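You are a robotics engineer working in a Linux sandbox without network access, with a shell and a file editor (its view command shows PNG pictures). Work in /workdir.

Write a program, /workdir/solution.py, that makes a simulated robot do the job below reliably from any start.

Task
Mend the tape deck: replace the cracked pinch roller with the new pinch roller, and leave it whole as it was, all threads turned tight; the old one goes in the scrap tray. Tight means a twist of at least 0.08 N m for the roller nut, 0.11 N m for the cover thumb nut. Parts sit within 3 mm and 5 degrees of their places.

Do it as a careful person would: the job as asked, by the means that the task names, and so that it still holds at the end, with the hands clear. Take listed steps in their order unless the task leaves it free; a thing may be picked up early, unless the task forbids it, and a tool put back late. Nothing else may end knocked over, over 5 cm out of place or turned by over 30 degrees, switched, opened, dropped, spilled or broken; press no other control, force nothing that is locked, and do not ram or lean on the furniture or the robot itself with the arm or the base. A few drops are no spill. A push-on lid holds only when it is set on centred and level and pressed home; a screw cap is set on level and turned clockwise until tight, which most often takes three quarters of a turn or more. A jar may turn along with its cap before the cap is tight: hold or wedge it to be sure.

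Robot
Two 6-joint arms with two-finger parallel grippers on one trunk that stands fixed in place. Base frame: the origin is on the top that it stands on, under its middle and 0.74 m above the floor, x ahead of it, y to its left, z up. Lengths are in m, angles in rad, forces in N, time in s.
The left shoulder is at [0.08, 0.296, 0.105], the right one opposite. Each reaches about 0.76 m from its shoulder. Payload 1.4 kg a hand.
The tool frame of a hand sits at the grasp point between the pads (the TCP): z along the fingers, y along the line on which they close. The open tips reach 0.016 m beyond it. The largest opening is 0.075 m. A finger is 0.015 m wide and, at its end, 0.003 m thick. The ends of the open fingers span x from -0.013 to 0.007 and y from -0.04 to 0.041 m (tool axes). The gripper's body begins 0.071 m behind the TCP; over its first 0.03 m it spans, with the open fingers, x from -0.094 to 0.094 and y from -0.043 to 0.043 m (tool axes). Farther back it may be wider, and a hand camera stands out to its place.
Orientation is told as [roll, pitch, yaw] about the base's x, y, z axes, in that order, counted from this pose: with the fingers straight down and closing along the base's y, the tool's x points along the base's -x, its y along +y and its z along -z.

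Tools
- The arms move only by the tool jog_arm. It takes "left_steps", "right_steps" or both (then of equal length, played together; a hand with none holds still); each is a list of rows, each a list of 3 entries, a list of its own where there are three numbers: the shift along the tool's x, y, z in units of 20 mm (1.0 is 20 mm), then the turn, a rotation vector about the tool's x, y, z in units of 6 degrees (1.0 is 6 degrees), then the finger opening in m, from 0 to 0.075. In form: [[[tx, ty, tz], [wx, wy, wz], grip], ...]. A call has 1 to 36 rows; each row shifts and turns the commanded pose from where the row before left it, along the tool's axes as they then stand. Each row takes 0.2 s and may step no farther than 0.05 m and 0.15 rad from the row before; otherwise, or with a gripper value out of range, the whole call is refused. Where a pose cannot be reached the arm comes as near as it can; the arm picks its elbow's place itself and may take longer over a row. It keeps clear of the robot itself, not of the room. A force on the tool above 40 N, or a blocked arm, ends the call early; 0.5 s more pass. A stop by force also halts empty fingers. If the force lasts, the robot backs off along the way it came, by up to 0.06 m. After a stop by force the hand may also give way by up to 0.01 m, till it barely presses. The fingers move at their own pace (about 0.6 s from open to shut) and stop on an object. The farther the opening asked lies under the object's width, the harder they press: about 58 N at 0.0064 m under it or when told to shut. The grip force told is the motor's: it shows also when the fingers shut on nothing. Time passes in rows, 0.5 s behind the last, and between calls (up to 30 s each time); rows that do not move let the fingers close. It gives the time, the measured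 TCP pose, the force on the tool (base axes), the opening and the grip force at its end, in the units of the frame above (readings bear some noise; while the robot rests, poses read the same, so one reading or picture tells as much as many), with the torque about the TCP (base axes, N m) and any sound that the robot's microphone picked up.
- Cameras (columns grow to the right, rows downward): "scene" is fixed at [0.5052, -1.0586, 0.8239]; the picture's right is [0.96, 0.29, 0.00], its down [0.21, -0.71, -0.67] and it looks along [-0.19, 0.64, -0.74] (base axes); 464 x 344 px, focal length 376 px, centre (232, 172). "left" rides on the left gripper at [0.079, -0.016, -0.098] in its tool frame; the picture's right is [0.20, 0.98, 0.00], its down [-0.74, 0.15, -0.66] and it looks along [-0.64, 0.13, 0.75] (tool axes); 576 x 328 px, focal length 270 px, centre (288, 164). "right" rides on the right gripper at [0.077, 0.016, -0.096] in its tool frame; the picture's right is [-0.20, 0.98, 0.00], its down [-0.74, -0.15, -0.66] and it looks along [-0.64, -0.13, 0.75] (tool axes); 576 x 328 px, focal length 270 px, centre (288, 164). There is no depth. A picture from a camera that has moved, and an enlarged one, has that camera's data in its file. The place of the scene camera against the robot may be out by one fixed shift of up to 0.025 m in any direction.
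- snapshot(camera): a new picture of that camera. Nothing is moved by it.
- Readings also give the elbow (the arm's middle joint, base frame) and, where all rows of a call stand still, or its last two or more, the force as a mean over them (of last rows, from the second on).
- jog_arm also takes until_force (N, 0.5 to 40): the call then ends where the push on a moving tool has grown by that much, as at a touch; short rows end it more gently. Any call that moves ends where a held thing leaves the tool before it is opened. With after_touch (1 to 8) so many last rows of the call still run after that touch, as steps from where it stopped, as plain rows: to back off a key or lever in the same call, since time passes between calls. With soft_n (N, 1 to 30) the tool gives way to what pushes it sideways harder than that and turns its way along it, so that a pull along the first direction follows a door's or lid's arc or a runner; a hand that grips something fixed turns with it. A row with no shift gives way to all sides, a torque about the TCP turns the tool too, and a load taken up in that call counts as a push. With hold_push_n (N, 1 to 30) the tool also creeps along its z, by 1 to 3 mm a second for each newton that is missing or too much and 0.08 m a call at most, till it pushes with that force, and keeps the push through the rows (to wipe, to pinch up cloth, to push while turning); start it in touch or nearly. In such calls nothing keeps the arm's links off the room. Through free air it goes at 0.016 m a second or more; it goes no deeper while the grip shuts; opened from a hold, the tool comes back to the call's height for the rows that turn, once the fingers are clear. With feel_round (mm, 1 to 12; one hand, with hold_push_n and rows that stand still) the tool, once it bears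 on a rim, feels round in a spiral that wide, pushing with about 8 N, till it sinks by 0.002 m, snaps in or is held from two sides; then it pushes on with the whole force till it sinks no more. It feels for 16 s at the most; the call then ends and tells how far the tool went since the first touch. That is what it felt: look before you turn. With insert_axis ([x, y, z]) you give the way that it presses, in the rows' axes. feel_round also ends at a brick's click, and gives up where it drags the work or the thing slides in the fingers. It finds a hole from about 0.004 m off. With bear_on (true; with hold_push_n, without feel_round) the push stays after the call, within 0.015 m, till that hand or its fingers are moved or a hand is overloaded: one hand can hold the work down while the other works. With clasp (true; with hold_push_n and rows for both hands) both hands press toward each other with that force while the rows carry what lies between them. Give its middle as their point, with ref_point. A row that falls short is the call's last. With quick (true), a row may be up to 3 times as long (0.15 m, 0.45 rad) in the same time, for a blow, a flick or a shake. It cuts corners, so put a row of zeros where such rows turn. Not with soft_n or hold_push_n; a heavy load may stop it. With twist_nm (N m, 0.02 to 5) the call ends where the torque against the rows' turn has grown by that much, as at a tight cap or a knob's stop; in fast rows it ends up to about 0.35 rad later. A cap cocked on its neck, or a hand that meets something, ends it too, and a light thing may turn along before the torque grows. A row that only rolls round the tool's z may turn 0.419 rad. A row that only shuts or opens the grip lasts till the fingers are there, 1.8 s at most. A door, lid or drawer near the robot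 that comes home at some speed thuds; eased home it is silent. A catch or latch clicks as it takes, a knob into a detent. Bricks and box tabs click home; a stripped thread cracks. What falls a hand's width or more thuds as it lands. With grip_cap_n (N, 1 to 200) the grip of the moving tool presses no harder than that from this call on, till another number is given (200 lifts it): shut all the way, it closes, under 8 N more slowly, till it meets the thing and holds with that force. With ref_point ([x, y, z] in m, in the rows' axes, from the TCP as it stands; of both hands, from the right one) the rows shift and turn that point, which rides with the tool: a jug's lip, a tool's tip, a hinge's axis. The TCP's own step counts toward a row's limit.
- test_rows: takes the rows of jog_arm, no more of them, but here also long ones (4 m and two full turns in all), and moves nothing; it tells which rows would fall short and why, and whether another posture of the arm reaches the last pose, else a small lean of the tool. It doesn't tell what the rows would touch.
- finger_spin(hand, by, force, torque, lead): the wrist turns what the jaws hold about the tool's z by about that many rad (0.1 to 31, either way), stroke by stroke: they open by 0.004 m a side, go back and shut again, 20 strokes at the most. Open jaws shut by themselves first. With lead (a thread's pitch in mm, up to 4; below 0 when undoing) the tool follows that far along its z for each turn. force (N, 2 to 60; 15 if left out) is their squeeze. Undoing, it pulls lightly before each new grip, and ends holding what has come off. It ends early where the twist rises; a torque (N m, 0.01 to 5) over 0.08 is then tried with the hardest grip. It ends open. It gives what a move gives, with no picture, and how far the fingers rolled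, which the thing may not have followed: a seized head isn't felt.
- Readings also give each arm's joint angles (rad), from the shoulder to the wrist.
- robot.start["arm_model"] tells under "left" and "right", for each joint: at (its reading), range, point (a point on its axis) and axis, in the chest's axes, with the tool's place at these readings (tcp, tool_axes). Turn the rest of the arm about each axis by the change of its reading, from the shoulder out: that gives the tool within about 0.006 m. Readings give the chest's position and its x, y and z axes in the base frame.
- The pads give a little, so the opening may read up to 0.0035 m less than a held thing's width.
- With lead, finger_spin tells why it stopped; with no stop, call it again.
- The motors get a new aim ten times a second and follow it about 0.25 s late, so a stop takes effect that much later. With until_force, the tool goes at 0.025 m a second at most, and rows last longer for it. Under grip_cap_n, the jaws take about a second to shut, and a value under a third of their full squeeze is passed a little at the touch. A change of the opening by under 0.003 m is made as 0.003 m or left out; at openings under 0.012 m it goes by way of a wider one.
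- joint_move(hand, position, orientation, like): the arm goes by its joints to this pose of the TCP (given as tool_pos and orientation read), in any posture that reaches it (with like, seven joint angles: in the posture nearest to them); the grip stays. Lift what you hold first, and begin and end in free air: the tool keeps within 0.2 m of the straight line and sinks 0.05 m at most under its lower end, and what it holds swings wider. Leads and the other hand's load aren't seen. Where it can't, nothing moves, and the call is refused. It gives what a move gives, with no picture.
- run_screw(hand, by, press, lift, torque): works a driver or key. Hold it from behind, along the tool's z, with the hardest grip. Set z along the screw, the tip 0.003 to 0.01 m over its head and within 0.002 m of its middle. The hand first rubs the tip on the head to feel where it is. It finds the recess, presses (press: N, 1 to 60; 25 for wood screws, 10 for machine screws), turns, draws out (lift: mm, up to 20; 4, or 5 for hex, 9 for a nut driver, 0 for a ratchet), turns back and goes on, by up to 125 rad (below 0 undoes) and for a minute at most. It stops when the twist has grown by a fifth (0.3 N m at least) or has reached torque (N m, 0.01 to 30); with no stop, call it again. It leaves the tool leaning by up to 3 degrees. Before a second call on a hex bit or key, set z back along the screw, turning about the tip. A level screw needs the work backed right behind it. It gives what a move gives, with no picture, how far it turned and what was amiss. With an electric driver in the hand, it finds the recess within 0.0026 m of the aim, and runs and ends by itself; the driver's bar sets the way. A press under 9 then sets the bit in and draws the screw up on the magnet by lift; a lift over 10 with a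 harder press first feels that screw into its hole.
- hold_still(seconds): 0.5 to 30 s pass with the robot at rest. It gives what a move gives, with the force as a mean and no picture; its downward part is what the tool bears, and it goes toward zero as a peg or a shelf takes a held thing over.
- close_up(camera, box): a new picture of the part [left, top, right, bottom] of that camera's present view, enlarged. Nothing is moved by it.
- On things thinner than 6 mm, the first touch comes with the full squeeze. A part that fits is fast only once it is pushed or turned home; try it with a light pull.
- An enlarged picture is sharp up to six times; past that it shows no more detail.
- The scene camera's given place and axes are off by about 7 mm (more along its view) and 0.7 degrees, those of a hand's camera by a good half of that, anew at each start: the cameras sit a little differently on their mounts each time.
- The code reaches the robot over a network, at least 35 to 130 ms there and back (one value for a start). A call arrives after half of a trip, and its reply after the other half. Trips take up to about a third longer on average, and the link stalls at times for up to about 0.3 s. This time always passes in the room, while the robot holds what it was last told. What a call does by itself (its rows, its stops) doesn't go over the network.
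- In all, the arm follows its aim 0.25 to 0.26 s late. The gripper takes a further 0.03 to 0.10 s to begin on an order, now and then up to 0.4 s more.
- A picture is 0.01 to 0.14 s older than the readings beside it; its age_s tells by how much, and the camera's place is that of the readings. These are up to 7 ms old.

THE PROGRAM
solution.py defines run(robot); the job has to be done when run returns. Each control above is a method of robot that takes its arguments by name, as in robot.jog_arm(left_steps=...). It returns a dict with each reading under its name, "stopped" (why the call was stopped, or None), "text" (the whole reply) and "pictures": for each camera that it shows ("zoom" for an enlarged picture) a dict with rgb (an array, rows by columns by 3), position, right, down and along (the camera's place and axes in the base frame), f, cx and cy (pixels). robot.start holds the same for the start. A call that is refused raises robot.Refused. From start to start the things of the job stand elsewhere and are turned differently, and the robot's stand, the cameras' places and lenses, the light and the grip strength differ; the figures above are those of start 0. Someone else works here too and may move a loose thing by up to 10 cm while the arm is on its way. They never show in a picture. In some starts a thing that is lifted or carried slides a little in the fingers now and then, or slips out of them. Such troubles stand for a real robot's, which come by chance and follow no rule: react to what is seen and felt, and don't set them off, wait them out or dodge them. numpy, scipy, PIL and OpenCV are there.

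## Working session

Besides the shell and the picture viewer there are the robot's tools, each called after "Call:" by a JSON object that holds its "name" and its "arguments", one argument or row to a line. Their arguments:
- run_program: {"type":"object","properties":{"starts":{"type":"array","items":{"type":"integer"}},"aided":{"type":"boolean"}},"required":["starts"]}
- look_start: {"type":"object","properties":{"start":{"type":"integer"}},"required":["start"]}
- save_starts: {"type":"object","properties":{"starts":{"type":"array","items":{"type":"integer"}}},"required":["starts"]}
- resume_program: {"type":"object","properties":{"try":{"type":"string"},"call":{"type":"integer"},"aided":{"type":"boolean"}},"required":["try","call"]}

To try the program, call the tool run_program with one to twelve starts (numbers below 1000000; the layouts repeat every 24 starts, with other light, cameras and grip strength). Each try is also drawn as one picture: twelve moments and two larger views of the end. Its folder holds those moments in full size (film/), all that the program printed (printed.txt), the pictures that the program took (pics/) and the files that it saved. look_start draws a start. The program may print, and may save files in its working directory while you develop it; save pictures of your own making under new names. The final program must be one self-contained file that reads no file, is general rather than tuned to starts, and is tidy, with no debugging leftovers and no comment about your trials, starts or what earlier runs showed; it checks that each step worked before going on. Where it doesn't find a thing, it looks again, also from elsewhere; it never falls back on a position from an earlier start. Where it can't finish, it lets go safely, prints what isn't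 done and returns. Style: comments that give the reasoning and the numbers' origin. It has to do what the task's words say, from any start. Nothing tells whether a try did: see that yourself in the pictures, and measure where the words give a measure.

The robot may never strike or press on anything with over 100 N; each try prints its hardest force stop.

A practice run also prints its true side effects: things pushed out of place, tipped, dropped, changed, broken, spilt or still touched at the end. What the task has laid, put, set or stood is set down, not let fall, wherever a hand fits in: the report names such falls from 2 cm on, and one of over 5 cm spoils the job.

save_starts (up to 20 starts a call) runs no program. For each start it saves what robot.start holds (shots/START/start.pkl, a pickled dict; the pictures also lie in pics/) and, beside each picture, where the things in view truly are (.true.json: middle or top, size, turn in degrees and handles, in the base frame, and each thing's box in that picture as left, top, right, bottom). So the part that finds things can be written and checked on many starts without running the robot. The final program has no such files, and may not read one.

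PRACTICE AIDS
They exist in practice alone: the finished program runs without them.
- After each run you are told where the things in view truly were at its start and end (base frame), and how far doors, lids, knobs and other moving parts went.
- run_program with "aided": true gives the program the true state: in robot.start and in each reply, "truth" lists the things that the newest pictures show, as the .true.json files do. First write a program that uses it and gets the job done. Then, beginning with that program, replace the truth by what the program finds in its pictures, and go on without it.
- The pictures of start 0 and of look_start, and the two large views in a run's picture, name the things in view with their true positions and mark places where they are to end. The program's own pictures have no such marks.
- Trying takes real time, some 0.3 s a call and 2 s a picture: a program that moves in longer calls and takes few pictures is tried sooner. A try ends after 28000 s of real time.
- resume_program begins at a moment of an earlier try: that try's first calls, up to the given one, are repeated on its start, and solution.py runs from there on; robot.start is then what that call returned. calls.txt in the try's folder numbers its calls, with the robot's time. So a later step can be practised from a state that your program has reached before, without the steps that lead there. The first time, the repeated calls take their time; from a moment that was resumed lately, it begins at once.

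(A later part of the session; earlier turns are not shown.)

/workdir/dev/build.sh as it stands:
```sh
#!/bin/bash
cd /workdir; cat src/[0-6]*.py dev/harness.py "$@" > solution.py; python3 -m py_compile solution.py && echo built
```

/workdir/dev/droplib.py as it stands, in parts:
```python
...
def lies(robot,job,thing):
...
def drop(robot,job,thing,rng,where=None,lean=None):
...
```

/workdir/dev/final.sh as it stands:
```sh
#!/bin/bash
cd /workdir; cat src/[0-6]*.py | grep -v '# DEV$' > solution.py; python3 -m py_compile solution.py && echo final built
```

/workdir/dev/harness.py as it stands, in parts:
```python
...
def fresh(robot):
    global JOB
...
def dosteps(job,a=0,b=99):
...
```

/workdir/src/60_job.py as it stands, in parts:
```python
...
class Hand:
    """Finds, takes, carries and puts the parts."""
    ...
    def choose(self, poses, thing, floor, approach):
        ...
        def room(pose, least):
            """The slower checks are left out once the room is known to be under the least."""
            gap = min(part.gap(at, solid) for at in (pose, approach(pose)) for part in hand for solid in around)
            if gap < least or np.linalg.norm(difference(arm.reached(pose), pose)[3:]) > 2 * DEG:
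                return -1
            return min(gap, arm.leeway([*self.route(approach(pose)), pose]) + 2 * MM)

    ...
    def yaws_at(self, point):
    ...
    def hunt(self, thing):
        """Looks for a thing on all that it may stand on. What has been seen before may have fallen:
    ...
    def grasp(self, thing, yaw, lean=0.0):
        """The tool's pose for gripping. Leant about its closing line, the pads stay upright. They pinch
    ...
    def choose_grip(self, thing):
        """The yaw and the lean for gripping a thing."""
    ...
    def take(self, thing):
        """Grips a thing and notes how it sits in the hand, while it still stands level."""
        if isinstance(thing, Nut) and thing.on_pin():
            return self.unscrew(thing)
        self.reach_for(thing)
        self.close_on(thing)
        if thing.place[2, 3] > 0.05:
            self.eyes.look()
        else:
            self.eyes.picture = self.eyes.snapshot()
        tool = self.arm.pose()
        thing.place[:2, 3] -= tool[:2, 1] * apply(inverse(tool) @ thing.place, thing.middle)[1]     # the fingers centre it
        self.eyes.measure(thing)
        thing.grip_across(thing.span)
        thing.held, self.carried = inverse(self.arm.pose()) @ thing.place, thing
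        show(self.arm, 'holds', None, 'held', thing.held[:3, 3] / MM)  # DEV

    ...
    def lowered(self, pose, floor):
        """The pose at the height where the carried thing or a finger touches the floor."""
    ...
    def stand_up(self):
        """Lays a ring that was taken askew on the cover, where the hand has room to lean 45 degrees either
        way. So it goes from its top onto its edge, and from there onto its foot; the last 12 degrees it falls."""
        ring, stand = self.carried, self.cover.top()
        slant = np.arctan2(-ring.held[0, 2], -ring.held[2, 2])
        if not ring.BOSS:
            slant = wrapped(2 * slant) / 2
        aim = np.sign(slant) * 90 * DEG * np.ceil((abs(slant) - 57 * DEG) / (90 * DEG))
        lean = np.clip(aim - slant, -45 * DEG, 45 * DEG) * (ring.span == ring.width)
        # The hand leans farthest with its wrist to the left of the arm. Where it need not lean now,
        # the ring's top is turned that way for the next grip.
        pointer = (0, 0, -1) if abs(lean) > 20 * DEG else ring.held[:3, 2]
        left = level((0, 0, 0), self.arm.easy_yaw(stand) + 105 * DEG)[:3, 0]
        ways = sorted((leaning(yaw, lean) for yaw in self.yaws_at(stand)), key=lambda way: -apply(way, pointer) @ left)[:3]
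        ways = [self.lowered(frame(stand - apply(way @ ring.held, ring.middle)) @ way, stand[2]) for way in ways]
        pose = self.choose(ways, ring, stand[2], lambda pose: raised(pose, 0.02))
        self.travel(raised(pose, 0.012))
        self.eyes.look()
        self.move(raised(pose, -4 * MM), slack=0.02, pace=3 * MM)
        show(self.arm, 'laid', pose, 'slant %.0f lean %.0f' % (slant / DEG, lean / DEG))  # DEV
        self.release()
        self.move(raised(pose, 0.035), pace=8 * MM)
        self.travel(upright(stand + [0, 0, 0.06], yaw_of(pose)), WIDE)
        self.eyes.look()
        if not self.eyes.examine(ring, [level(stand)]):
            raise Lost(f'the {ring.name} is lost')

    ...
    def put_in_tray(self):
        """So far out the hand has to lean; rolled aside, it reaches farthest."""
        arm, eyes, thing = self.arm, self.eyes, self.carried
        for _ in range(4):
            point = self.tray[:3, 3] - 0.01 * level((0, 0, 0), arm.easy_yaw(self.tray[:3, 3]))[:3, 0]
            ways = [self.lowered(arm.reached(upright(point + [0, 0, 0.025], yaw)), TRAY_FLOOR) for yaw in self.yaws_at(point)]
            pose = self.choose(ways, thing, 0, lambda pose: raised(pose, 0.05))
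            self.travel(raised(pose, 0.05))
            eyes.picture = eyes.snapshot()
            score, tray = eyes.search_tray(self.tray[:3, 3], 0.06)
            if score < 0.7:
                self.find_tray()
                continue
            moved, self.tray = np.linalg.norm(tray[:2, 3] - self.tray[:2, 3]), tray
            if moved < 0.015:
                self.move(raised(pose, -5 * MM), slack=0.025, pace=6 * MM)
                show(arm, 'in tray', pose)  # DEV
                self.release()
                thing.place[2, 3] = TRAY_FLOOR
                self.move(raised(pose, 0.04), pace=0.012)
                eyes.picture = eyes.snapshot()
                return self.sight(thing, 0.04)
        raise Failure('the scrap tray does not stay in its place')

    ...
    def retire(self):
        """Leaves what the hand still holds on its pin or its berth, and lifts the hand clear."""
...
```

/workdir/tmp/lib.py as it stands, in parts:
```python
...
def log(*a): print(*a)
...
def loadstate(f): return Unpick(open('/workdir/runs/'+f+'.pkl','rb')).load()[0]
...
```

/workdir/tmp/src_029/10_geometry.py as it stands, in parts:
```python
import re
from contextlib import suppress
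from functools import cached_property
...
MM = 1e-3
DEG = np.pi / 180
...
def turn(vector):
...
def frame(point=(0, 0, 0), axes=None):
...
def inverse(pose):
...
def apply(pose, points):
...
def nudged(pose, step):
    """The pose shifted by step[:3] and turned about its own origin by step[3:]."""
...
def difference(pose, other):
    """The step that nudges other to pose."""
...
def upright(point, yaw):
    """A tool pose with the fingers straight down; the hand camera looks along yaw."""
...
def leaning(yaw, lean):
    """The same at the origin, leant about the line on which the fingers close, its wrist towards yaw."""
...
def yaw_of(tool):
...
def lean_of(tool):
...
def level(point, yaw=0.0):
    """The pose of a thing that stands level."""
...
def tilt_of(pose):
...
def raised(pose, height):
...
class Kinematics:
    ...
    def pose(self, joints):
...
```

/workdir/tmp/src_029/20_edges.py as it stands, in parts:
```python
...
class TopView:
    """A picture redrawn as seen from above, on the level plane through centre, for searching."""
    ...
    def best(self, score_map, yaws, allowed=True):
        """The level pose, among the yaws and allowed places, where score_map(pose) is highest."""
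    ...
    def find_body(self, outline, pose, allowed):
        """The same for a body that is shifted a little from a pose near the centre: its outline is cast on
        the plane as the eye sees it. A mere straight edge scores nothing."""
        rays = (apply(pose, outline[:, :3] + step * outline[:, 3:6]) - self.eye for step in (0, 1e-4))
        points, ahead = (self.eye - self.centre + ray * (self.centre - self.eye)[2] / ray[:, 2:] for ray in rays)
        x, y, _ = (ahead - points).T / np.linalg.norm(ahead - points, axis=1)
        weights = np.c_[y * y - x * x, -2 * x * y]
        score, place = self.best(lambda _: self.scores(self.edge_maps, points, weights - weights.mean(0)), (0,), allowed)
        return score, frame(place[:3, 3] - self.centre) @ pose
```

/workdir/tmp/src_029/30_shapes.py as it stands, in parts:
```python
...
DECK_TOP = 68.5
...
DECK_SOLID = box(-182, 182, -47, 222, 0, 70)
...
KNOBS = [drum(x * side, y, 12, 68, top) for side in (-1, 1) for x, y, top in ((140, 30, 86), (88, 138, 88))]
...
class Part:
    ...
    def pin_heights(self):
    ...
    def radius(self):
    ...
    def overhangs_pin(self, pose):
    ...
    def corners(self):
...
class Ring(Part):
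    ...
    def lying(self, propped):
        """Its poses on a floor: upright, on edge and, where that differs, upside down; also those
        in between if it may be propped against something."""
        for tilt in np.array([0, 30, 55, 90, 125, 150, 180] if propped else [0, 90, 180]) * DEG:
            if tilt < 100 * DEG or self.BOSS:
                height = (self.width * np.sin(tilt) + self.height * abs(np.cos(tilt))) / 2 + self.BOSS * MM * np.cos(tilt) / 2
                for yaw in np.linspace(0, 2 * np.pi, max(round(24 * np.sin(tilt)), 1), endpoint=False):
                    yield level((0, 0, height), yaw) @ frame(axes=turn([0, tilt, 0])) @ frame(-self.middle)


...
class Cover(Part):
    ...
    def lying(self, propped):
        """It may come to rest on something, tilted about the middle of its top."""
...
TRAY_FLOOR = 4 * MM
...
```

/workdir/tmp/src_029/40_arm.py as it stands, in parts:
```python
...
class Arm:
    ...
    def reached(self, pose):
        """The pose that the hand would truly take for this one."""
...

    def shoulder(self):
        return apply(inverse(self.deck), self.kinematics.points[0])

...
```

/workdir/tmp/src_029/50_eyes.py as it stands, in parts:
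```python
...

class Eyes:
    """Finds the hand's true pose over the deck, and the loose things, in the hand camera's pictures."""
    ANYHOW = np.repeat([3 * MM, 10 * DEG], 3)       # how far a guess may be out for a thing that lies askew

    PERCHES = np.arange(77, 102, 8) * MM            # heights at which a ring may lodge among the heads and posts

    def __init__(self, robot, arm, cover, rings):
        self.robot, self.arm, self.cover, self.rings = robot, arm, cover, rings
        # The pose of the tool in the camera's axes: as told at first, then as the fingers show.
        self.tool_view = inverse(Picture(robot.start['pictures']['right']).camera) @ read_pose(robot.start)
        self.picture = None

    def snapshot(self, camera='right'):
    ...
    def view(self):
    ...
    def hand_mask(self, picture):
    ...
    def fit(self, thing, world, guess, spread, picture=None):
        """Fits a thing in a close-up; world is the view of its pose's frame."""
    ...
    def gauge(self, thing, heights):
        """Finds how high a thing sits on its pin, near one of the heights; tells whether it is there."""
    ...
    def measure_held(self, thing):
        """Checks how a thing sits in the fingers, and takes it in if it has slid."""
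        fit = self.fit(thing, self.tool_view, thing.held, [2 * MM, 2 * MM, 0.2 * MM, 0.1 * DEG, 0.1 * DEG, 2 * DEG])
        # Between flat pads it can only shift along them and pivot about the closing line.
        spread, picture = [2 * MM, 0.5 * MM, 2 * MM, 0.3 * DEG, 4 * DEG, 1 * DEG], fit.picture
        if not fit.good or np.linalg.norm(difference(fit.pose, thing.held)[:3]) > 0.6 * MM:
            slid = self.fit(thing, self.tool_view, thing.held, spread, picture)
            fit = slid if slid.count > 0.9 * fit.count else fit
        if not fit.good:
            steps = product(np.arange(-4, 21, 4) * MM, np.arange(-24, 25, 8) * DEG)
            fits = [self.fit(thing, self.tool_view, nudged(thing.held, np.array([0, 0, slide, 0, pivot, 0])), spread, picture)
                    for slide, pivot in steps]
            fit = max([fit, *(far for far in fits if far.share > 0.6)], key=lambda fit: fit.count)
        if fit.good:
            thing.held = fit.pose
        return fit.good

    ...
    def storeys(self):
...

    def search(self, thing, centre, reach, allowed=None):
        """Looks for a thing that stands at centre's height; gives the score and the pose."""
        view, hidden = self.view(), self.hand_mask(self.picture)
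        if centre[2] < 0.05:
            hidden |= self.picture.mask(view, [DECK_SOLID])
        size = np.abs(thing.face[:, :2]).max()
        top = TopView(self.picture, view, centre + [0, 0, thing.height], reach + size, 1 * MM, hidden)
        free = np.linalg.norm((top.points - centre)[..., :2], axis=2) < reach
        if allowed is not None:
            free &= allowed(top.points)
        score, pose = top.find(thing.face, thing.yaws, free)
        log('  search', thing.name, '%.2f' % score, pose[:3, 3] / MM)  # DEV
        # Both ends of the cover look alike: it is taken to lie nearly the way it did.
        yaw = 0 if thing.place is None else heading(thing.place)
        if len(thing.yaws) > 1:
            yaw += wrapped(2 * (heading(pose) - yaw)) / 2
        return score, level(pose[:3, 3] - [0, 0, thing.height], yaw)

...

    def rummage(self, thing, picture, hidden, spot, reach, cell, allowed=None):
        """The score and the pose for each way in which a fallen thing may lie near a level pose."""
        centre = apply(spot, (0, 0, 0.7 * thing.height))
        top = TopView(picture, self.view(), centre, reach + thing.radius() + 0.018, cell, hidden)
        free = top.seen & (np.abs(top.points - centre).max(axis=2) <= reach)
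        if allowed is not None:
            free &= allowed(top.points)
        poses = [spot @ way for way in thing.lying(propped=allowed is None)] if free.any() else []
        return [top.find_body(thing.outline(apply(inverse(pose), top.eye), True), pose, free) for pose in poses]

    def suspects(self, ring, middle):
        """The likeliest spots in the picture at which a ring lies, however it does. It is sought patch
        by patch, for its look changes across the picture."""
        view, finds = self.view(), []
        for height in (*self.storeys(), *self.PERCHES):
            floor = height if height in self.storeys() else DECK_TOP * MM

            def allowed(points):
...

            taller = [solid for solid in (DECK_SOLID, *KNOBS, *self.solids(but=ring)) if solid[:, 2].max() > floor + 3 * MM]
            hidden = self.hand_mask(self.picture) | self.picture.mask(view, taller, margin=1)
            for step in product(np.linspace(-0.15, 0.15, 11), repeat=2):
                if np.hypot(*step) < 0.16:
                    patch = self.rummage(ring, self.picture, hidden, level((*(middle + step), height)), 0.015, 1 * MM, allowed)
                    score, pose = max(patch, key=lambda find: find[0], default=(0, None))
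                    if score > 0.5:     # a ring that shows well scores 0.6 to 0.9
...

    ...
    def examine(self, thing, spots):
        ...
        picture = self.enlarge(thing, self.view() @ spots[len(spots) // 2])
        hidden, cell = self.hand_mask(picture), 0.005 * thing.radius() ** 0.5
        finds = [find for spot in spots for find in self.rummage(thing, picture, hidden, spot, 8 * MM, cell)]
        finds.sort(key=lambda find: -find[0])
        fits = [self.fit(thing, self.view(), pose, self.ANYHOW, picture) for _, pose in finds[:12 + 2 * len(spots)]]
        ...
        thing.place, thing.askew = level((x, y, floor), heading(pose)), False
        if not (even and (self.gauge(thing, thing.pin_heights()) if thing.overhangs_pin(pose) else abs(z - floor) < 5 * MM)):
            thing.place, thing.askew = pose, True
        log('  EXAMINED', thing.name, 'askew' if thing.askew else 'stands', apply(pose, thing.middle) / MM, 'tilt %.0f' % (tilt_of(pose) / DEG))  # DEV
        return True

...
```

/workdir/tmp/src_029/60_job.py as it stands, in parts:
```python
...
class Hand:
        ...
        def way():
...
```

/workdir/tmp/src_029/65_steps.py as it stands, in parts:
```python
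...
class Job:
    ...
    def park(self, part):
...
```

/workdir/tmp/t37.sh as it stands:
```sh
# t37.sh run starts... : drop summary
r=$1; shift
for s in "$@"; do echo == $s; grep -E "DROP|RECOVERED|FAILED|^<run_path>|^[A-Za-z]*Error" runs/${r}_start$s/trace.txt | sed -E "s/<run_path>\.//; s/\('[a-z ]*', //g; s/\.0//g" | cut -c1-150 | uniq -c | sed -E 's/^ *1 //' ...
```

```bash
cd /workdir && python3 - <<'EOF'
def sub(p,a,b):
    s=open(p).read(); assert s.count(a)==1,(p,a,s.count(a)); open(p,'w').write(s.replace(a,b))
sub('src/10_geometry.py','import re\n','''"""Replaces a tape deck's pinch roller, with the right hand alone.

Off come the two thumb nuts, the head cover, the roller nut and the spacer; the cracked roller
goes to the scrap tray, and all goes back on over the new one.

The arm is soft and its readings are out by millimetres and degrees, while a nut has to meet its
stud within about a millimetre. So all work is done in the deck's own frame: the hand camera fits
the deck's edges to tell where the hand truly is, and the parts' edges to tell where they are.
Before each grip and after each release the part is looked at; one that has been moved or has
slipped is sought, stood up if it lies over, and taken again.
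"""
import re
''')
sub('src/20_edges.py','''        weights = np.c_[y * y - x * x, -2 * x * y]
        score, place = self.best(lambda _: self.scores(self.edge_maps, points, weights - weights.mean(0)), (0,), allowed)
''','''        weights = np.c_[y * y - x * x, -2 * x * y]
        scores = self.scores(self.edge_maps, points, weights - weights.mean(0))
        score, place = self.best(lambda _: scores, (0,), allowed)
''')
sub('src/30_shapes.py','''                height = (self.width * np.sin(tilt) + self.height * abs(np.cos(tilt))) / 2 + self.BOSS * MM * np.cos(tilt) / 2
                for yaw in np.linspace(0, 2 * np.pi, max(round(24 * np.sin(tilt)), 1), endpoint=False):
''','''                sine, cosine = np.sin(tilt), np.cos(tilt)
                height = (self.width * sine + self.height * abs(cosine) + self.BOSS * MM * cosine) / 2
                for yaw in np.linspace(0, 2 * np.pi, max(round(24 * sine), 1), endpoint=False):
''')
sub('src/50_eyes.py','''            steps = product(np.arange(-4, 21, 4) * MM, np.arange(-24, 25, 8) * DEG)
            fits = [self.fit(thing, self.tool_view, nudged(thing.held, np.array([0, 0, slide, 0, pivot, 0])), spread, picture)
                    for slide, pivot in steps]
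''','''            guesses = [nudged(thing.held, np.array([0, 0, slide * MM, 0, pivot * DEG, 0]))
                       for slide, pivot in product(range(-4, 21, 4), range(-24, 25, 8))]
            fits = [self.fit(thing, self.tool_view, guess, spread, picture) for guess in guesses]
''')
sub('src/50_eyes.py','''    def rummage(self, thing, picture, hidden, spot, reach, cell, allowed=None):
        """The score and the pose for each way in which a fallen thing may lie near a level pose."""
        centre = apply(spot, (0, 0, 0.7 * thing.height))
        top = TopView(picture, self.view(), centre, reach + thing.radius() + 0.018, cell, hidden)
        free = top.seen & (np.abs(top.points - centre).max(axis=2) <= reach)
        if allowed is not None:
            free &= allowed(top.points)
        poses = [spot @ way for way in thing.lying(propped=allowed is None)] if free.any() else []
''','''    def rummage(self, thing, ways, picture, hidden, spot, reach, cell, allowed=anywhere):
        """The score and the pose for each of the ways in which a fallen thing may lie near a level pose."""
        centre = apply(spot, (0, 0, 0.7 * thing.height))
        top = TopView(picture, self.view(), centre, reach + thing.radius() + 0.018, cell, hidden)
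        free = top.seen & (np.abs(top.points - centre).max(axis=2) <= reach) & allowed(top.points)
        poses = [spot @ way for way in ways] if free.any() else []
''')
sub('src/50_eyes.py','''        view, finds = self.view(), []
        for height in (*self.storeys(), *self.PERCHES):''','''        view, ways, finds = self.view(), list(ring.lying(propped=False)), []
        solids = (DECK_SOLID, *KNOBS, *self.solids(but=ring))
        for height in (*self.storeys(), *self.PERCHES):''')
sub('src/50_eyes.py','''            taller = [solid for solid in (DECK_SOLID, *KNOBS, *self.solids(but=ring)) if solid[:, 2].max() > floor + 3 * MM]
''','''            taller = [solid for solid in solids if solid[:, 2].max() > floor + 3 * MM]
''')
sub('src/50_eyes.py','''                    patch = self.rummage(ring, self.picture, hidden, level((*(middle + step), height)), 0.015, 1 * MM, allowed)
''','''                    spot = level((*(middle + step), height))
                    patch = self.rummage(ring, ways, self.picture, hidden, spot, 0.015, 1 * MM, allowed)
''')
sub('src/50_eyes.py','''        hidden, cell = self.hand_mask(picture), 0.005 * thing.radius() ** 0.5
        finds = [find for spot in spots for find in self.rummage(thing, picture, hidden, spot, 8 * MM, cell)]
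''','''        hidden, ways, cell = self.hand_mask(picture), list(thing.lying(propped=True)), 0.005 * thing.radius() ** 0.5
        finds = [find for spot in spots for find in self.rummage(thing, ways, picture, hidden, spot, 8 * MM, cell)]
''')
sub('src/50_eyes.py','''        if not (even and (self.gauge(thing, thing.pin_heights()) if thing.overhangs_pin(pose) else abs(z - floor) < 5 * MM)):
            thing.place, thing.askew = pose, True
''','''        if thing.overhangs_pin(pose):
            stands = even and self.gauge(thing, thing.pin_heights())
        else:
            stands = even and abs(z - floor) < 5 * MM
        if not stands:
            thing.place, thing.askew = pose, True
''')
sub('src/50_eyes.py','''    def search(self, thing, centre, reach, allowed=None):''','''    def search(self, thing, centre, reach, allowed=anywhere):''')
sub('src/50_eyes.py','''        free = np.linalg.norm((top.points - centre)[..., :2], axis=2) < reach
        if allowed is not None:
            free &= allowed(top.points)
''','''        free = (np.linalg.norm((top.points - centre)[..., :2], axis=2) < reach) & allowed(top.points)
''')
sub('src/50_eyes.py','''class Eyes:
    """Finds the hand's true pose over the deck, and the loose things, in the hand camera's pictures."""
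    ANYHOW = np.repeat([3 * MM, 10 * DEG], 3)       # how far a guess may be out for a thing that lies askew

''','''def anywhere(_points):
    return True


class Eyes:
    """Finds the hand's true pose over the deck, and the loose things, in the hand camera's pictures."""
    ANYHOW = np.repeat([3 * MM, 10 * DEG], 3)       # how far a guess may be out for a thing that lies askew
''')
sub('src/60_job.py','''        thing.place[:2, 3] -= tool[:2, 1] * apply(inverse(tool) @ thing.place, thing.middle)[1]     # the fingers centre it
''','''        # The fingers have centred it between them.
        thing.place[:2, 3] -= tool[:2, 1] * apply(inverse(tool) @ thing.place, thing.middle)[1]
''')
sub('src/60_job.py','''        ways = sorted((leaning(yaw, lean) for yaw in self.yaws_at(stand)), key=lambda way: -apply(way, pointer) @ left)[:3]
        ways = [self.lowered(frame(stand - apply(way @ ring.held, ring.middle)) @ way, stand[2]) for way in ways]
''','''        ways = sorted((leaning(yaw, lean) for yaw in self.yaws_at(stand)), key=lambda way: -apply(way, pointer) @ left)
        ways = [self.lowered(frame(stand - apply(way @ ring.held, ring.middle)) @ way, stand[2]) for way in ways[:3]]
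''')
sub('src/60_job.py','''            ways = [self.lowered(arm.reached(upright(point + [0, 0, 0.025], yaw)), TRAY_FLOOR) for yaw in self.yaws_at(point)]
''','''            ways = [self.lowered(arm.reached(upright(point + [0, 0, 0.025], yaw)), TRAY_FLOOR)
                    for yaw in self.yaws_at(point)]
''')
sub('src/60_job.py','''        """Lays a ring that was taken askew on the cover, where the hand has room to lean 45 degrees either
        way. So it goes from its top onto its edge, and from there onto its foot; the last 12 degrees it falls."""''','''        """Lays a ring that was taken askew on the cover, where the hand has room to lean 45 degrees. So it
        goes from its top onto its edge, and from there onto its foot; the last 12 degrees it tips by itself."""''')
EOF
cat src/[0-6]*.py | grep -v '# DEV$' | awk 'length>120{print NR": "length": "$0}' | cut -c1-200
cat > dev/e21.py <<'EOF'
def tumble(robot,job,thing,rng,n=3):
    """drop till it lies askew once"""
    for k in range(n):
        t=robot.t
        drop(robot,job,thing,rng,where=np.array([.03,.055])+rng.normal(0,.006,2),lean=rng.uniform(30,45)*rng.choice([-1,1])*DEG)
        job.hand.hunt(thing);was=thing.askew;job.park(thing)
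        log('RECOVERED',thing.name,'%.0fs'%(robot.t-t),lies(robot,job,thing))
        if was: return
def main(robot):
    job=fresh(robot);rng=np.random.default_rng(int(robot.start['pictures']['scene']['rgb'].astype(int).sum()))
    try:
        dosteps(job,0,6)
        try: tumble(robot,job,job.roller_nut,rng)
        except Failure:
            log('FAILED',traceback.format_exc()[-500:],lies(robot,job,job.roller_nut));raise
        dosteps(job,6)
    finally: job.hand.retire()
EOF
cat > tmp/t38.py <<'EOF'
exec(open('/workdir/tmp/lib.py').read())
# offline: turn-over sequence feasibility by own IK (no test_rows)
for run,s in (('029_start12','s6'),('029_start5','s6'),('029_start6','s2')):
    job=loadstate(run+'/'+s);H=job.hand;arm=H.arm;arm.leeway=lambda p:8*MM
    if s=='s2':
        job.left_nut.place=level(job.left_nut.berth)
    for ring,place in ((job.roller_nut,frame(axes=turn([0,np.pi,0]))),(job.spacer,frame(axes=turn([0,0,1.0])@turn([0,np.pi/2,0]))),(job.roller_nut,frame(axes=turn([0,0,2.3])@turn([0,np.pi/2,0])))):
        ring.place=place.copy();ring.askew=True
        ring.place=frame(np.array([0.03,0.06,0])-apply(ring.place,ring.middle))@ring.place
        ring.place=raised(ring.place,DECK_TOP*MM-ring.corners()[:,2].min())
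        for k in range(5):
            yaw,lean=H.choose_grip(ring);tool=H.grasp(ring,yaw,lean);ring.held=inverse(tool)@ring.place;H.carried=ring;arm.opening=ring.span
            class Stop(Exception): pass
            got=[]
            def travel(p,*a): got.append(p);raise Stop
            H.travel=travel
            try: H.stand_up()
            except Stop: pass
            ring.place=raised(got[0],-.012)@ring.held;ring.held=None;H.carried=None
            t=tilt_of(ring.place)/DEG
            print(run,ring.name,k,'grip lean %.0f span %.0f -> tilt %.0f'%(lean/DEG,ring.span/MM,t))
            snap=round(t/90)*90
            if snap==0 or (snap==180 and not ring.BOSS): break
            ax=np.cross([0,0,1],ring.place[:3,2]);ax/=np.linalg.norm(ax)
            ring.place=nudged(ring.place,np.r_[0,0,0,ax*(snap-t)*DEG])
        ring.place=level(ring.berth);ring.askew=False
EOF
python3 tmp/t38.py 2>&1 | grep -v "^chose"
```

```text
029_start12 roller nut 0 grip lean 0 span 23 -> tilt 180
029_start12 roller nut 1 grip lean -40 span 23 -> tilt 95
029_start12 roller nut 2 grip lean 0 span 23 -> tilt 90
029_start12 roller nut 3 grip lean 0 span 23 -> tilt 90
029_start12 roller nut 4 grip lean -40 span 23 -> tilt 11
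Traceback (most recent call last):
  File "/workdir/tmp/t38.py", line 12, in <module>
    yaw,lean=H.choose_grip(ring);tool=H.grasp(ring,yaw,lean);ring.held=inverse(tool)@ring.place;H.carried=ring;arm.opening=ring.span
             ~~~~~~~~~~~~~^^^^^^
  File "/workdir/src/60_job.py", line 238, in choose_grip
    return self.find_room(thing)
           ~~~~~~~~~~~~~~^^^^^^^
  File "/workdir/src/60_job.py", line 261, in find_room
    raise Cramped(f'the hand has no room at the {ring.name}')
Cramped: the hand has no room at the spacer
```

```bash
cd /workdir && sed -i 's/np.array(\[0.03,0.06,0\])/np.array([0.105,0.005,0])/' tmp/t38.py && sed -i 's/np.array(\[.03,.055\])/np.array([.105,.0])/' dev/e21.py && sed -i 's/for k in range(5)/for k in range(7)/' tmp/t38.py && python3 tmp/t38.py 2>&1 | grep -v "^chose"
```

```text
029_start12 roller nut 0 grip lean 0 span 23 -> tilt 180
029_start12 roller nut 1 grip lean -40 span 23 -> tilt 95
029_start12 roller nut 2 grip lean 0 span 23 -> tilt 90
029_start12 roller nut 3 grip lean 0 span 23 -> tilt 90
029_start12 roller nut 4 grip lean -40 span 23 -> tilt 11
Traceback (most recent call last):
  File "/workdir/tmp/t38.py", line 17, in <module>
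    try: H.stand_up()
         ~~~~~~~~~~^^
  File "/workdir/src/60_job.py", line 371, in stand_up
    pose = self.choose(ways, ring, stand[2], lambda pose: raised(pose, 0.02))
  File "/workdir/src/60_job.py", line 125, in choose
    raise Cramped(f'the hand has no room at the {thing.name}')
Cramped: the hand has no room at the spacer
```

```bash
cd /workdir && sed -i 's/            try: H.stand_up()/            print("   held axis",ring.held[:3,2],"yaw",round(wrapped(yaw-arm.easy_yaw(tool[:3,3]))\/DEG),round(lean\/DEG),ring.span)\n            try: H.stand_up()/' tmp/t38.py && python3 tmp/t38.py 2>&1 | grep -v "^chose" | head -14
```

```text
   held axis [-0. -0.  1.] yaw 10 0 0.023
029_start12 roller nut 0 grip lean 0 span 23 -> tilt 180
   held axis [0.64 0.   0.77] yaw 0 -40 0.023
029_start12 roller nut 1 grip lean -40 span 23 -> tilt 95
   held axis [-0.98 -0.17 -0.  ] yaw -70 0 0.023
029_start12 roller nut 2 grip lean 0 span 23 -> tilt 90
   held axis [-0.98  0.17 -0.  ] yaw 70 0 0.023
029_start12 roller nut 3 grip lean 0 span 23 -> tilt 90
   held axis [ 0.75  0.17 -0.63] yaw -81 -40 0.023
029_start12 roller nut 4 grip lean -40 span 23 -> tilt 11
   held axis [ 0.11  0.99 -0.  ] yaw -60 0 0.0068
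Traceback (most recent call last):
  File "/workdir/tmp/t38.py", line 18, in <module>
    try: H.stand_up()
```

```bash
cd /workdir && cat > tmp/t39.py <<'EOF'
exec(open('/workdir/tmp/lib.py').read())
job=loadstate('029_start12/s6');H=job.hand;arm=H.arm;arm.leeway=lambda p:8*MM
ring=job.spacer;place=frame(axes=turn([0,0,1.0])@turn([0,np.pi/2,0]))
ring.place=place.copy();ring.askew=True
ring.place=frame(np.array([0.105,0.005,0])-apply(ring.place,ring.middle))@ring.place
ring.place=raised(ring.place,DECK_TOP*MM-ring.corners()[:,2].min())
yaw,lean=H.choose_grip(ring);tool=H.grasp(ring,yaw,lean);ring.held=inverse(tool)@ring.place;H.carried=ring;arm.opening=ring.span
print(tool[:3,3]/MM,ring.held)
def choose(poses,thing,floor,ap):
    for p in poses: print(p[:3,3]/MM,yaw_of(p)/DEG,lean_of(p)/DEG,difference(arm.reached(p),p)[3:]/DEG)
    return Hand.choose(H,poses,thing,floor,ap)
H.choose=choose
H.stand_up()
EOF
python3 tmp/t39.py 2>&1 | head -20
```

```text
chose room -0 lean 0 roll -60
[105.     5.    88.33] [[ 0.    0.99  0.11 -0.  ]
 [ 0.   -0.11  0.99 -0.  ]
 [ 1.    0.   -0.    0.01]
 [ 0.    0.    0.    1.  ]]
[  1.28 134.08 129.67] 57.08736782167335 0.0 [ 1.66 -1.54  0.03]
[  1.28 134.08 129.67] 47.08736782167335 0.0 [ 1.7  -1.58  0.  ]
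[  1.28 134.08 129.67] 67.08736782167334 0.0 [ 1.53 -1.42  0.05]
Traceback (most recent call last):
  File "/workdir/tmp/t39.py", line 13, in <module>
    H.stand_up()
    ~~~~~~~~~~^^
  File "/workdir/src/60_job.py", line 371, in stand_up
    pose = self.choose(ways, ring, stand[2], lambda pose: raised(pose, 0.02))
  File "/workdir/tmp/t39.py", line 11, in choose
    return Hand.choose(H,poses,thing,floor,ap)
           ~~~~~~~~~~~^^^^^^^^^^^^^^^^^^^^^^^^
  File "/workdir/src/60_job.py", line 125, in choose
    raise Cramped(f'the hand has no room at the {thing.name}')
Cramped: the hand has no room at the spacer
```

```bash
cd /workdir && python3 - <<'EOF'
def sub(p,a,b):
    s=open(p).read(); assert s.count(a)==1,(p,a,s.count(a)); open(p,'w').write(s.replace(a,b))
sub('src/60_job.py','''            if gap < least or np.linalg.norm(difference(arm.reached(pose), pose)[3:]) > 2 * DEG:
''','''            if gap < least or not arm.reaches(pose):
''')
sub('src/40_arm.py','''    def shoulder(self):''','''    def reaches(self, pose):
        return np.linalg.norm(difference(self.reached(pose), pose)[3:]) < 2 * DEG

    def shoulder(self):''')
sub('src/60_job.py','''        ways = [self.lowered(frame(stand - apply(way @ ring.held, ring.middle)) @ way, stand[2]) for way in ways[:3]]
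        pose = self.choose(ways, ring, stand[2], lambda pose: raised(pose, 0.02))
''','''        poses = [self.lowered(frame(stand - apply(way @ ring.held, ring.middle)) @ way, stand[2]) for way in ways]
        pose = self.choose(list(filter(self.arm.reaches, poses))[:3], ring, stand[2], lambda pose: raised(pose, 0.02))
''')
EOF
python3 tmp/t38.py 2>&1 | grep -v "^chose\|held axis"
```

```text
029_start12 roller nut 0 grip lean 0 span 23 -> tilt 180
029_start12 roller nut 1 grip lean -40 span 23 -> tilt 95
029_start12 roller nut 2 grip lean 0 span 23 -> tilt 90
029_start12 roller nut 3 grip lean 0 span 23 -> tilt 90
029_start12 roller nut 4 grip lean -40 span 23 -> tilt 11
029_start12 spacer 0 grip lean 0 span 7 -> tilt 90
029_start12 spacer 1 grip lean -40 span 21 -> tilt 172
029_start12 roller nut 0 grip lean 0 span 23 -> tilt 90
029_start12 roller nut 1 grip lean -40 span 23 -> tilt 11
029_start5 roller nut 0 grip lean 0 span 23 -> tilt 180
029_start5 roller nut 1 grip lean -40 span 23 -> tilt 95
029_start5 roller nut 2 grip lean 0 span 23 -> tilt 90
029_start5 roller nut 3 grip lean 0 span 23 -> tilt 90
029_start5 roller nut 4 grip lean -40 span 23 -> tilt 11
029_start5 spacer 0 grip lean 0 span 7 -> tilt 90
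029_start5 spacer 1 grip lean -40 span 21 -> tilt 6
029_start5 roller nut 0 grip lean 0 span 23 -> tilt 90
029_start5 roller nut 1 grip lean -40 span 23 -> tilt 10
029_start6 roller nut 0 grip lean 0 span 23 -> tilt 180
029_start6 roller nut 1 grip lean -40 span 23 -> tilt 95
029_start6 roller nut 2 grip lean 0 span 23 -> tilt 90
029_start6 roller nut 3 grip lean 0 span 23 -> tilt 90
029_start6 roller nut 4 grip lean -40 span 23 -> tilt 11
Traceback (most recent call last):
  File "/workdir/tmp/t38.py", line 12, in <module>
    yaw,lean=H.choose_grip(ring);tool=H.grasp(ring,yaw,lean);ring.held=inverse(tool)@ring.place;H.carried=ring;arm.opening=ring.span
             ~~~~~~~~~~~~~^^^^^^
  File "/workdir/src/60_job.py", line 238, in choose_grip
    return self.find_room(thing)
           ~~~~~~~~~~~~~~^^^^^^^
  File "/workdir/src/60_job.py", line 261, in find_room
    raise Cramped(f'the hand has no room at the {ring.name}')
Cramped: the hand has no room at the spacer
```

```bash
cd /workdir && dev/build.sh dev/droplib.py dev/e21.py; nproc
```

```text
built
2
```

Call:
{"name": "run_program", "arguments": {
  "starts": [5,6,12,19,20,11,15,1],
  "aided": true
}}

```text
start 5: the program ran to its end; ended at 1405 s after 915 calls; force stops 0; side effects: none; picture: runs/030_start5/film.png
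truly, at the start (base frame, m): new pinch roller middle [0.121, -0.14, 0.007], turned 118.0 degrees; head cover middle [0.298, -0.381, 0.09], turned -45.0 degrees; cover thumb nut middle [0.249, -0.332, 0.116], turned -45.0 degrees; cover thumb nut middle [0.347, -0.431, 0.117], turned 17.0 degrees; deck scrap top [0.616, -0.512, 0.004], turned -69.0 degrees; tape deck middle [0.36, -0.319, 0.062], turned -45.0 degrees; leaflet middle [0.556, -0.095, 0.133], turned -43.0 degrees
truly, at the end (base frame, m): head cover middle [0.298, -0.382, 0.089], turned -45.0 degrees; cover thumb nut middle [0.249, -0.332, 0.116], turned -38.0 degrees; cover thumb nut middle [0.347, -0.431, 0.116], turned -39.0 degrees; cracked pinch roller middle [0.611, -0.506, 0.011], turned 138.0 degrees; deck scrap top [0.615, -0.508, 0.004], turned -70.0 degrees; tape deck middle [0.36, -0.319, 0.062], turned -45.0 degrees; scrap tray middle [0.615, -0.508, 0.013], turned -70.0 degrees; leaflet middle [0.556, -0.095, 0.133], turned -43.0 degrees

start 6: the program ran to its end; ended at 1399 s after 890 calls; force stops 0; side effects: none; picture: runs/030_start6/film.png
truly, at the start (base frame, m): head cover middle [0.298, -0.38, 0.09], turned -45.0 degrees; cover thumb nut middle [0.249, -0.331, 0.116], turned -45.0 degrees; cover thumb nut middle [0.348, -0.43, 0.116], turned -45.0 degrees; deck scrap top [0.511, -0.561, 0.004], turned -25.0 degrees; tape deck middle [0.361, -0.318, 0.062], turned -45.0 degrees; leaflet middle [0.514, -0.026, 0.133], turned -51.0 degrees; scrap tray middle [0.511, -0.561, 0.013], turned -25.0 degrees
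truly, at the end (base frame, m): head cover middle [0.298, -0.38, 0.089], turned -46.0 degrees; cover thumb nut middle [0.249, -0.331, 0.116], turned -36.0 degrees; cover thumb nut middle [0.348, -0.43, 0.116], turned -157.0 degrees; cracked pinch roller middle [0.504, -0.56, 0.011], turned 130.0 degrees; deck scrap top [0.511, -0.561, 0.004], turned -25.0 degrees; tape deck middle [0.361, -0.318, 0.062], turned -45.0 degrees; scrap tray middle [0.511, -0.561, 0.013], turned -25.0 degrees; leaflet middle [0.514, -0.026, 0.133], turned -51.0 degrees

start 12: the program ran to its end; ended at 1498 s after 956 calls; force stops 0; side effects: none; picture: runs/030_start12/film.png
truly, at the start (base frame, m): new pinch roller middle [0.211, -0.079, 0.007], turned 97.0 degrees; head cover middle [0.298, -0.38, 0.09], turned -45.0 degrees; cover thumb nut middle [0.249, -0.331, 0.116], turned -45.0 degrees; cover thumb nut middle [0.348, -0.43, 0.116], turned -45.0 degrees; deck scrap top [0.606, -0.496, 0.004], turned -71.0 degrees; tape deck middle [0.361, -0.318, 0.062], turned -45.0 degrees; leaflet middle [0.546, -0.067, 0.133], turned -41.0 degrees; scrap tray middle [0.606, -0.496, 0.013], turned -71.0 degrees
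truly, at the end (base frame, m): head cover middle [0.297, -0.38, 0.089], turned -46.0 degrees; cover thumb nut middle [0.249, -0.331, 0.116], turned -40.0 degrees; cover thumb nut middle [0.348, -0.43, 0.116], turned -119.0 degrees; cracked pinch roller middle [0.597, -0.496, 0.011], turned 135.0 degrees; deck scrap top [0.6, -0.491, 0.004], turned -71.0 degrees; tape deck middle [0.361, -0.318, 0.062], turned -45.0 degrees; scrap tray middle [0.6, -0.491, 0.013], turned -71.0 degrees; leaflet middle [0.546, -0.067, 0.133], turned -41.0 degrees

start 19: the program ran to its end; ended at 1416 s after 889 calls; force stops 0; side effects: none; picture: runs/030_start19/film.png
truly, at the start (base frame, m): new pinch roller middle [0.139, -0.214, 0.007], turned 49.0 degrees; head cover middle [0.298, -0.38, 0.09], turned -45.0 degrees; cover thumb nut middle [0.249, -0.331, 0.116], turned -45.0 degrees; cover thumb nut middle [0.348, -0.43, 0.116], turned -65.0 degrees; deck scrap top [0.525, -0.553, 0.004], turned -6.0 degrees; tape deck middle [0.361, -0.318, 0.062], turned -45.0 degrees; scrap tray middle [0.525, -0.553, 0.013], turned -6.0 degrees; leaflet middle [0.501, -0.07, 0.133], turned -43.0 degrees
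truly, at the end (base frame, m): head cover middle [0.299, -0.382, 0.089], turned -45.0 degrees; cover thumb nut middle [0.249, -0.331, 0.116], turned -44.0 degrees; cover thumb nut middle [0.348, -0.43, 0.116], turned 154.0 degrees; cracked pinch roller middle [0.52, -0.541, 0.011], turned -9.0 degrees; deck scrap top [0.525, -0.553, 0.004], turned -6.0 degrees; tape deck middle [0.361, -0.318, 0.062], turned -45.0 degrees; scrap tray middle [0.525, -0.553, 0.013], turned -6.0 degrees; leaflet middle [0.501, -0.07, 0.133], turned -43.0 degrees

start 20: the program ran to its end; ended at 525 s after 250 calls; force stops 0; side effects: none; picture: runs/030_start20/film.png
truly, at the start (base frame, m): new pinch roller middle [0.063, -0.047, 0.007], turned -149.0 degrees; head cover middle [0.298, -0.38, 0.09], turned -45.0 degrees; cover thumb nut middle [0.249, -0.331, 0.116], turned -45.0 degrees; cover thumb nut middle [0.348, -0.43, 0.116], turned -67.0 degrees; deck scrap top [0.631, -0.566, 0.004], turned -55.0 degrees; tape deck middle [0.361, -0.318, 0.062], turned -45.0 degrees
truly, at the end (base frame, m): nylon spacer middle [0.31, -0.397, 0.09], turned -45.0 degrees; head cover middle [0.392, -0.286, 0.089], turned 45.0 degrees; roller nut middle [0.371, -0.473, 0.074], turned -56.0 degrees; cover thumb nut middle [0.296, -0.289, 0.075], turned 4.0 degrees; cover thumb nut middle [0.39, -0.38, 0.075], turned -96.0 degrees; cracked pinch roller middle [0.31, -0.397, 0.08], turned -45.0 degrees; deck scrap top [0.631, -0.566, 0.004], turned -55.0 degrees; tape deck middle [0.361, -0.318, 0.062], turned -45.0 degrees; scrap tray middle [0.631, -0.566, 0.013], turned -55.0 degrees; leaflet middle [0.6, -0.128, 0.133], turned -59.0 degrees
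EXC <run_path>.Lost: the roller nut is lost

start 11: the program ran to its end; ended at 1373 s after 852 calls; force stops 0; side effects: none; picture: runs/030_start11/film.png
truly, at the start (base frame, m): new pinch roller middle [0.024, -0.121, 0.007], turned 19.0 degrees; head cover middle [0.298, -0.381, 0.089], turned -45.0 degrees; cover thumb nut middle [0.248, -0.331, 0.116], turned -45.0 degrees; cover thumb nut middle [0.347, -0.431, 0.116], turned -82.0 degrees; tape deck middle [0.36, -0.319, 0.062], turned -45.0 degrees; scrap tray middle [0.428, -0.657, 0.013], turned -45.0 degrees; leaflet middle [0.521, -0.035, 0.133], turned -54.0 degrees
truly, at the end (base frame, m): head cover middle [0.296, -0.381, 0.089], turned -45.0 degrees; cover thumb nut middle [0.248, -0.331, 0.116], turned -34.0 degrees; cover thumb nut middle [0.347, -0.431, 0.116], turned 173.0 degrees; cracked pinch roller middle [0.427, -0.654, 0.011], turned -26.0 degrees; deck scrap top [0.428, -0.657, 0.004], turned -45.0 degrees; tape deck middle [0.36, -0.319, 0.062], turned -45.0 degrees; scrap tray middle [0.428, -0.657, 0.013], turned -45.0 degrees; leaflet middle [0.521, -0.035, 0.133], turned -54.0 degrees

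start 15: the program ran to its end; ended at 1337 s after 839 calls; force stops 0; side effects: none; picture: runs/030_start15/film.png
truly, at the start (base frame, m): new pinch roller middle [0.087, -0.086, 0.007], turned 1.0 degrees; head cover middle [0.296, -0.383, 0.09], turned -46.0 degrees; cover thumb nut middle [0.248, -0.333, 0.116], turned -46.0 degrees; cover thumb nut middle [0.345, -0.433, 0.117], turned 30.0 degrees; deck scrap top [0.502, -0.628, 0.004], turned -48.0 degrees; tape deck middle [0.359, -0.322, 0.062], turned -46.0 degrees; scrap tray middle [0.502, -0.628, 0.013], turned -48.0 degrees
truly, at the end (base frame, m): head cover middle [0.296, -0.381, 0.089], turned -46.0 degrees; cover thumb nut middle [0.248, -0.333, 0.116], turned -33.0 degrees; cover thumb nut middle [0.345, -0.433, 0.116], turned 92.0 degrees; cracked pinch roller middle [0.499, -0.629, 0.011], turned -15.0 degrees; deck scrap top [0.502, -0.628, 0.004], turned -48.0 degrees; tape deck middle [0.359, -0.322, 0.062], turned -46.0 degrees; scrap tray middle [0.502, -0.628, 0.013], turned -48.0 degrees; leaflet middle [0.587, -0.135, 0.133], turned -41.0 degrees

start 1: the program ran to its end; ended at 1411 s after 848 calls; force stops 0; side effects: none; picture: runs/030_start1/film.png
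truly, at the start (base frame, m): new pinch roller middle [0.157, -0.18, 0.007], turned -26.0 degrees; head cover middle [0.298, -0.38, 0.09], turned -45.0 degrees; cover thumb nut middle [0.249, -0.331, 0.116], turned -45.0 degrees; cover thumb nut middle [0.348, -0.43, 0.116], turned -45.0 degrees; deck scrap top [0.493, -0.567, 0.004], turned -54.0 degrees; tape deck middle [0.361, -0.318, 0.062], turned -45.0 degrees; scrap tray middle [0.493, -0.567, 0.013], turned -54.0 degrees
truly, at the end (base frame, m): head cover middle [0.298, -0.381, 0.089], turned -45.0 degrees; cover thumb nut middle [0.249, -0.331, 0.116], turned -31.0 degrees; cover thumb nut middle [0.348, -0.43, 0.116], turned -159.0 degrees; cracked pinch roller middle [0.49, -0.572, 0.011], turned 128.0 degrees; deck scrap top [0.493, -0.567, 0.004], turned -54.0 degrees; tape deck middle [0.361, -0.318, 0.062], turned -45.0 degrees; scrap tray middle [0.493, -0.567, 0.013], turned -54.0 degrees; leaflet middle [0.633, -0.158, 0.133], turned -51.0 degrees
```

```bash
cd /workdir; bash tmp/t37.sh 030 5 6 12 19 20 11 15 1; python3 tmp/t26.py 030 2>&1 | tail -40; for s in 5 6 12 19 11 15 1; do echo == $s; grep -c LOST runs/030_start$s/trace.txt; grep "left the tool" runs/030_start$s/trace.txt | cut -c1-40; done
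```

```text
== 5
[274 528s] DROP roller nut at [105.8   1.2] lean 41 LIES [[132, -38, 73], 180)]
[436 700s] RECOVERED roller nut 192s [[107, -21, 74], 0)]
== 6
[261 524s] DROP roller nut at [99.7 -4.4] lean -45 LIES [[79, 23, 76], 180)]
[420 698s] RECOVERED roller nut 189s [[108, -30, 77], 0)]
== 12
[266 533s] DROP roller nut at [94.   6.2] lean -36 LIES []
[425 714s] RECOVERED roller nut 199s [[103, -31, 76], 0)]
== 19
[269 537s] DROP roller nut at [109.9  -2. ] lean -42 LIES [[140, -29, 72], 180)]
[384 667s] RECOVERED roller nut 149s [[132, -2, 72], 0)]
== 20
[249 523s] FAILED ^^^^^^^^^^^^^^^^^^^^^^^^^^^^^^^^^^^^^^^^^^^^^^^^^^^^^^^^^^^^^^^^^^^^^^^^^^^^^^^^^^^^^^^^^^^^^^^^^^^^
      2 Lost: the roller nut is lost
== 11
[259 530s] DROP roller nut at [104.7  -4.3] lean -40 LIES []
[384 660s] RECOVERED roller nut 145s [[133, 4, 72], 0)]
== 15
[258 506s] DROP roller nut at [112.3  -3.8] lean -38 LIES [[130, -46, 74], 180)]
[368 624s] RECOVERED roller nut 132s [[120, -15, 74], 0)]
== 1
[256 534s] DROP roller nut at [104.4  -1.8] lean -41 LIES [[103, -29, 75], 0)]
[269 564s] RECOVERED roller nut 45s [[103, -29, 75], 0)]
[287 582s] DROP roller nut at [107.9  -0.4] lean 43 LIES []
[400 714s] RECOVERED roller nut 148s [[111, -22, 75], 0)]
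runs/030_start1
    the roller  t0.68 -70 ... t0.68 -70 t1.37 42 t2.05 155 t2.73 -91 t3.41 24 t4.09 139 t4.78 -105 t5.46 7 t6.01 172 w0.25:172 w0.39:172
    the left th t0.70 92 ... t0.70 92 t1.40 -160 t2.10 -52 t2.80 55 t3.50 162 t4.20 -90 t4.90 17 t5.60 124 t6.03 -24 w0.21:-28 w0.25:-31
    the right t t0.67 -21 ... t0.67 -21 t1.34 101 t2.00 -140 t2.67 -20 t3.34 99 t4.00 -140 t4.67 -22 t5.34 99 t6.00 -140 t6.05 -153 w0.23:-156 w0.24:-159
runs/030_start11
    the roller  t0.69 34 ... t0.69 34 t1.39 143 t2.08 -109 t2.77 -2 t3.46 107 t4.15 -144 t4.85 -37 t5.54 71 t5.96 -79 w0.37:-79 w0.43:-79
    the left th t0.72 86 ... t2.87 39 t3.59 147 t4.30 -107 t5.02 4 t5.74 112 t6.13 -20 w0.14:-24 w0.20:-27 w0.13:-29 w0.15:-29 w0.10:-30 w-0.01:-30 w0.02:-30 w0.15:-30 w0.21:-31 w0.25:-34
    the right t t0.68 -40 ... -172 t2.70 -53 t3.38 68 t4.06 -178 t4.73 -61 t5.41 57 t6.06 -171 w0.05:-171 w-0.03:-171 w0.10:-171 w0.14:-175 w0.19:-178 w0.22:179 w0.18:177 w0.38:174 w0.26:173
runs/030_start12
    the roller  t0.68 158 ... -87 t2.05 36 t2.74 147 t3.42 -101 t4.10 13 t4.79 127 t5.47 -116 t6.04 44 w0.22:43 w0.12:43 w0.09:43 w-0.01:43 w0.14:43 w0.35:43 w0.37:43
    the left th t0.70 84 ... t0.70 84 t1.40 -167 t2.10 -61 t2.80 47 t3.50 155 t4.20 -98 t4.90 10 t5.60 118 t6.02 -34 w0.16:-34 w0.21:-37 w0.28:-40
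    the right t t0.68 16 ... t0.68 16 t1.37 133 t2.05 -112 t2.73 0 t3.41 112 t4.10 -135 t4.78 -19 t5.46 104 t6.05 -108 w0.19:-112 w0.22:-116 w0.25:-119
runs/030_start15
    the roller  t0.68 -118 ... t0.68 -118 t1.37 -2 t2.05 109 t2.74 -139 t3.42 -25 t4.10 89 t4.79 -155 t5.47 -38 t6.03 126 w0.04:126 w0.13:126 w0.36:126 w0.36:126
    the left th t0.71 96 ... t2.83 52 t3.54 156 t4.24 -100 t4.95 6 t5.65 114 t6.04 -18 w0.18:-22 w0.11:-25 w0.23:-28 w0.19:-28 w0.17:-29 w0.07:-29 w0.03:-29 w0.13:-29 w0.31:-31 w0.31:-33
    the right t t0.68 -136 ... -136 t1.37 -22 t2.05 94 t2.74 -150 t3.42 -36 t4.10 81 t4.78 -164 t5.47 -46 t6.04 108 w0.11:104 w0.16:100 w0.17:96 w0.28:93 w0.24:92
runs/030_start19
    the roller  t0.69 -96 ... -96 t1.39 15 t2.08 127 t2.77 -112 t3.46 -2 t4.16 107 t4.85 -145 t5.54 -38 t6.01 156 w0.06:156 w-0.13:156 w0.18:156 w0.25:156 w0.35:156
    the left th t0.72 88 ... t0.72 88 t1.43 -174 t2.15 -68 t2.87 40 t3.58 145 t4.30 -105 t5.02 3 t5.73 110 t6.17 -43 w-0.09:-43 w0.14:-43 w0.22:-43 w0.21:-44
    the right t t0.69 29 ... 141 t2.05 -107 t2.73 6 t3.42 121 t4.10 -121 t4.78 -5 t5.46 106 t6.15 -114 t6.49 154 w0.09:154 w-0.03:154 w0.16:154 w0.31:154 w0.34:154
runs/030_start20
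runs/030_start5
    the roller  t0.68 18 ... t1.37 134 t2.05 -111 t2.74 2 t3.42 115 t4.10 -131 t4.79 -16 t5.47 100 t6.03 -96 w0.20:-98 w0.05:-98 w0.00:-98 w0.09:-98 w0.29:-98 w0.43:-98
    the left th t0.70 91 ... t0.70 91 t1.40 -162 t2.10 -55 t2.80 54 t3.50 160 t4.20 -94 t4.90 11 t5.61 118 t6.00 -25 w0.14:-29 w0.19:-33 w0.25:-36 w0.33:-38
    the right t t0.68 97 ... -145 t2.05 -32 t2.73 81 t3.42 -164 t4.10 -46 t4.78 69 t5.46 -179 t6.06 -15 w0.02:-18 w0.07:-22 w0.08:-26 w0.08:-29 w0.15:-33 w0.24:-36 w0.26:-39
runs/030_start6
    the roller  t0.68 89 ... t1.37 -155 t2.05 -37 t2.74 75 t3.42 -172 t4.10 -58 t4.79 56 t5.47 171 t6.01 -19 w0.09:-24 w0.12:-25 w0.03:-25 w0.19:-25 w0.39:-25 w0.52:-25
    the left th t0.70 92 ... t0.70 92 t1.40 -161 t2.10 -53 t2.80 54 t3.50 159 t4.20 -94 t4.90 12 t5.60 120 t6.02 -29 w0.28:-32 w0.24:-36
    the right t t0.68 -24 ... t0.68 -24 t1.37 92 t2.05 -148 t2.73 -36 t3.42 76 t4.10 -169 t4.78 -54 t5.46 63 t6.04 -142 w0.13:-146 w0.16:-150 w0.22:-154 w0.25:-157
== 5
0
== 6
0
== 12
0
== 19
0
== 11
0
== 15
0
== 1
0
```

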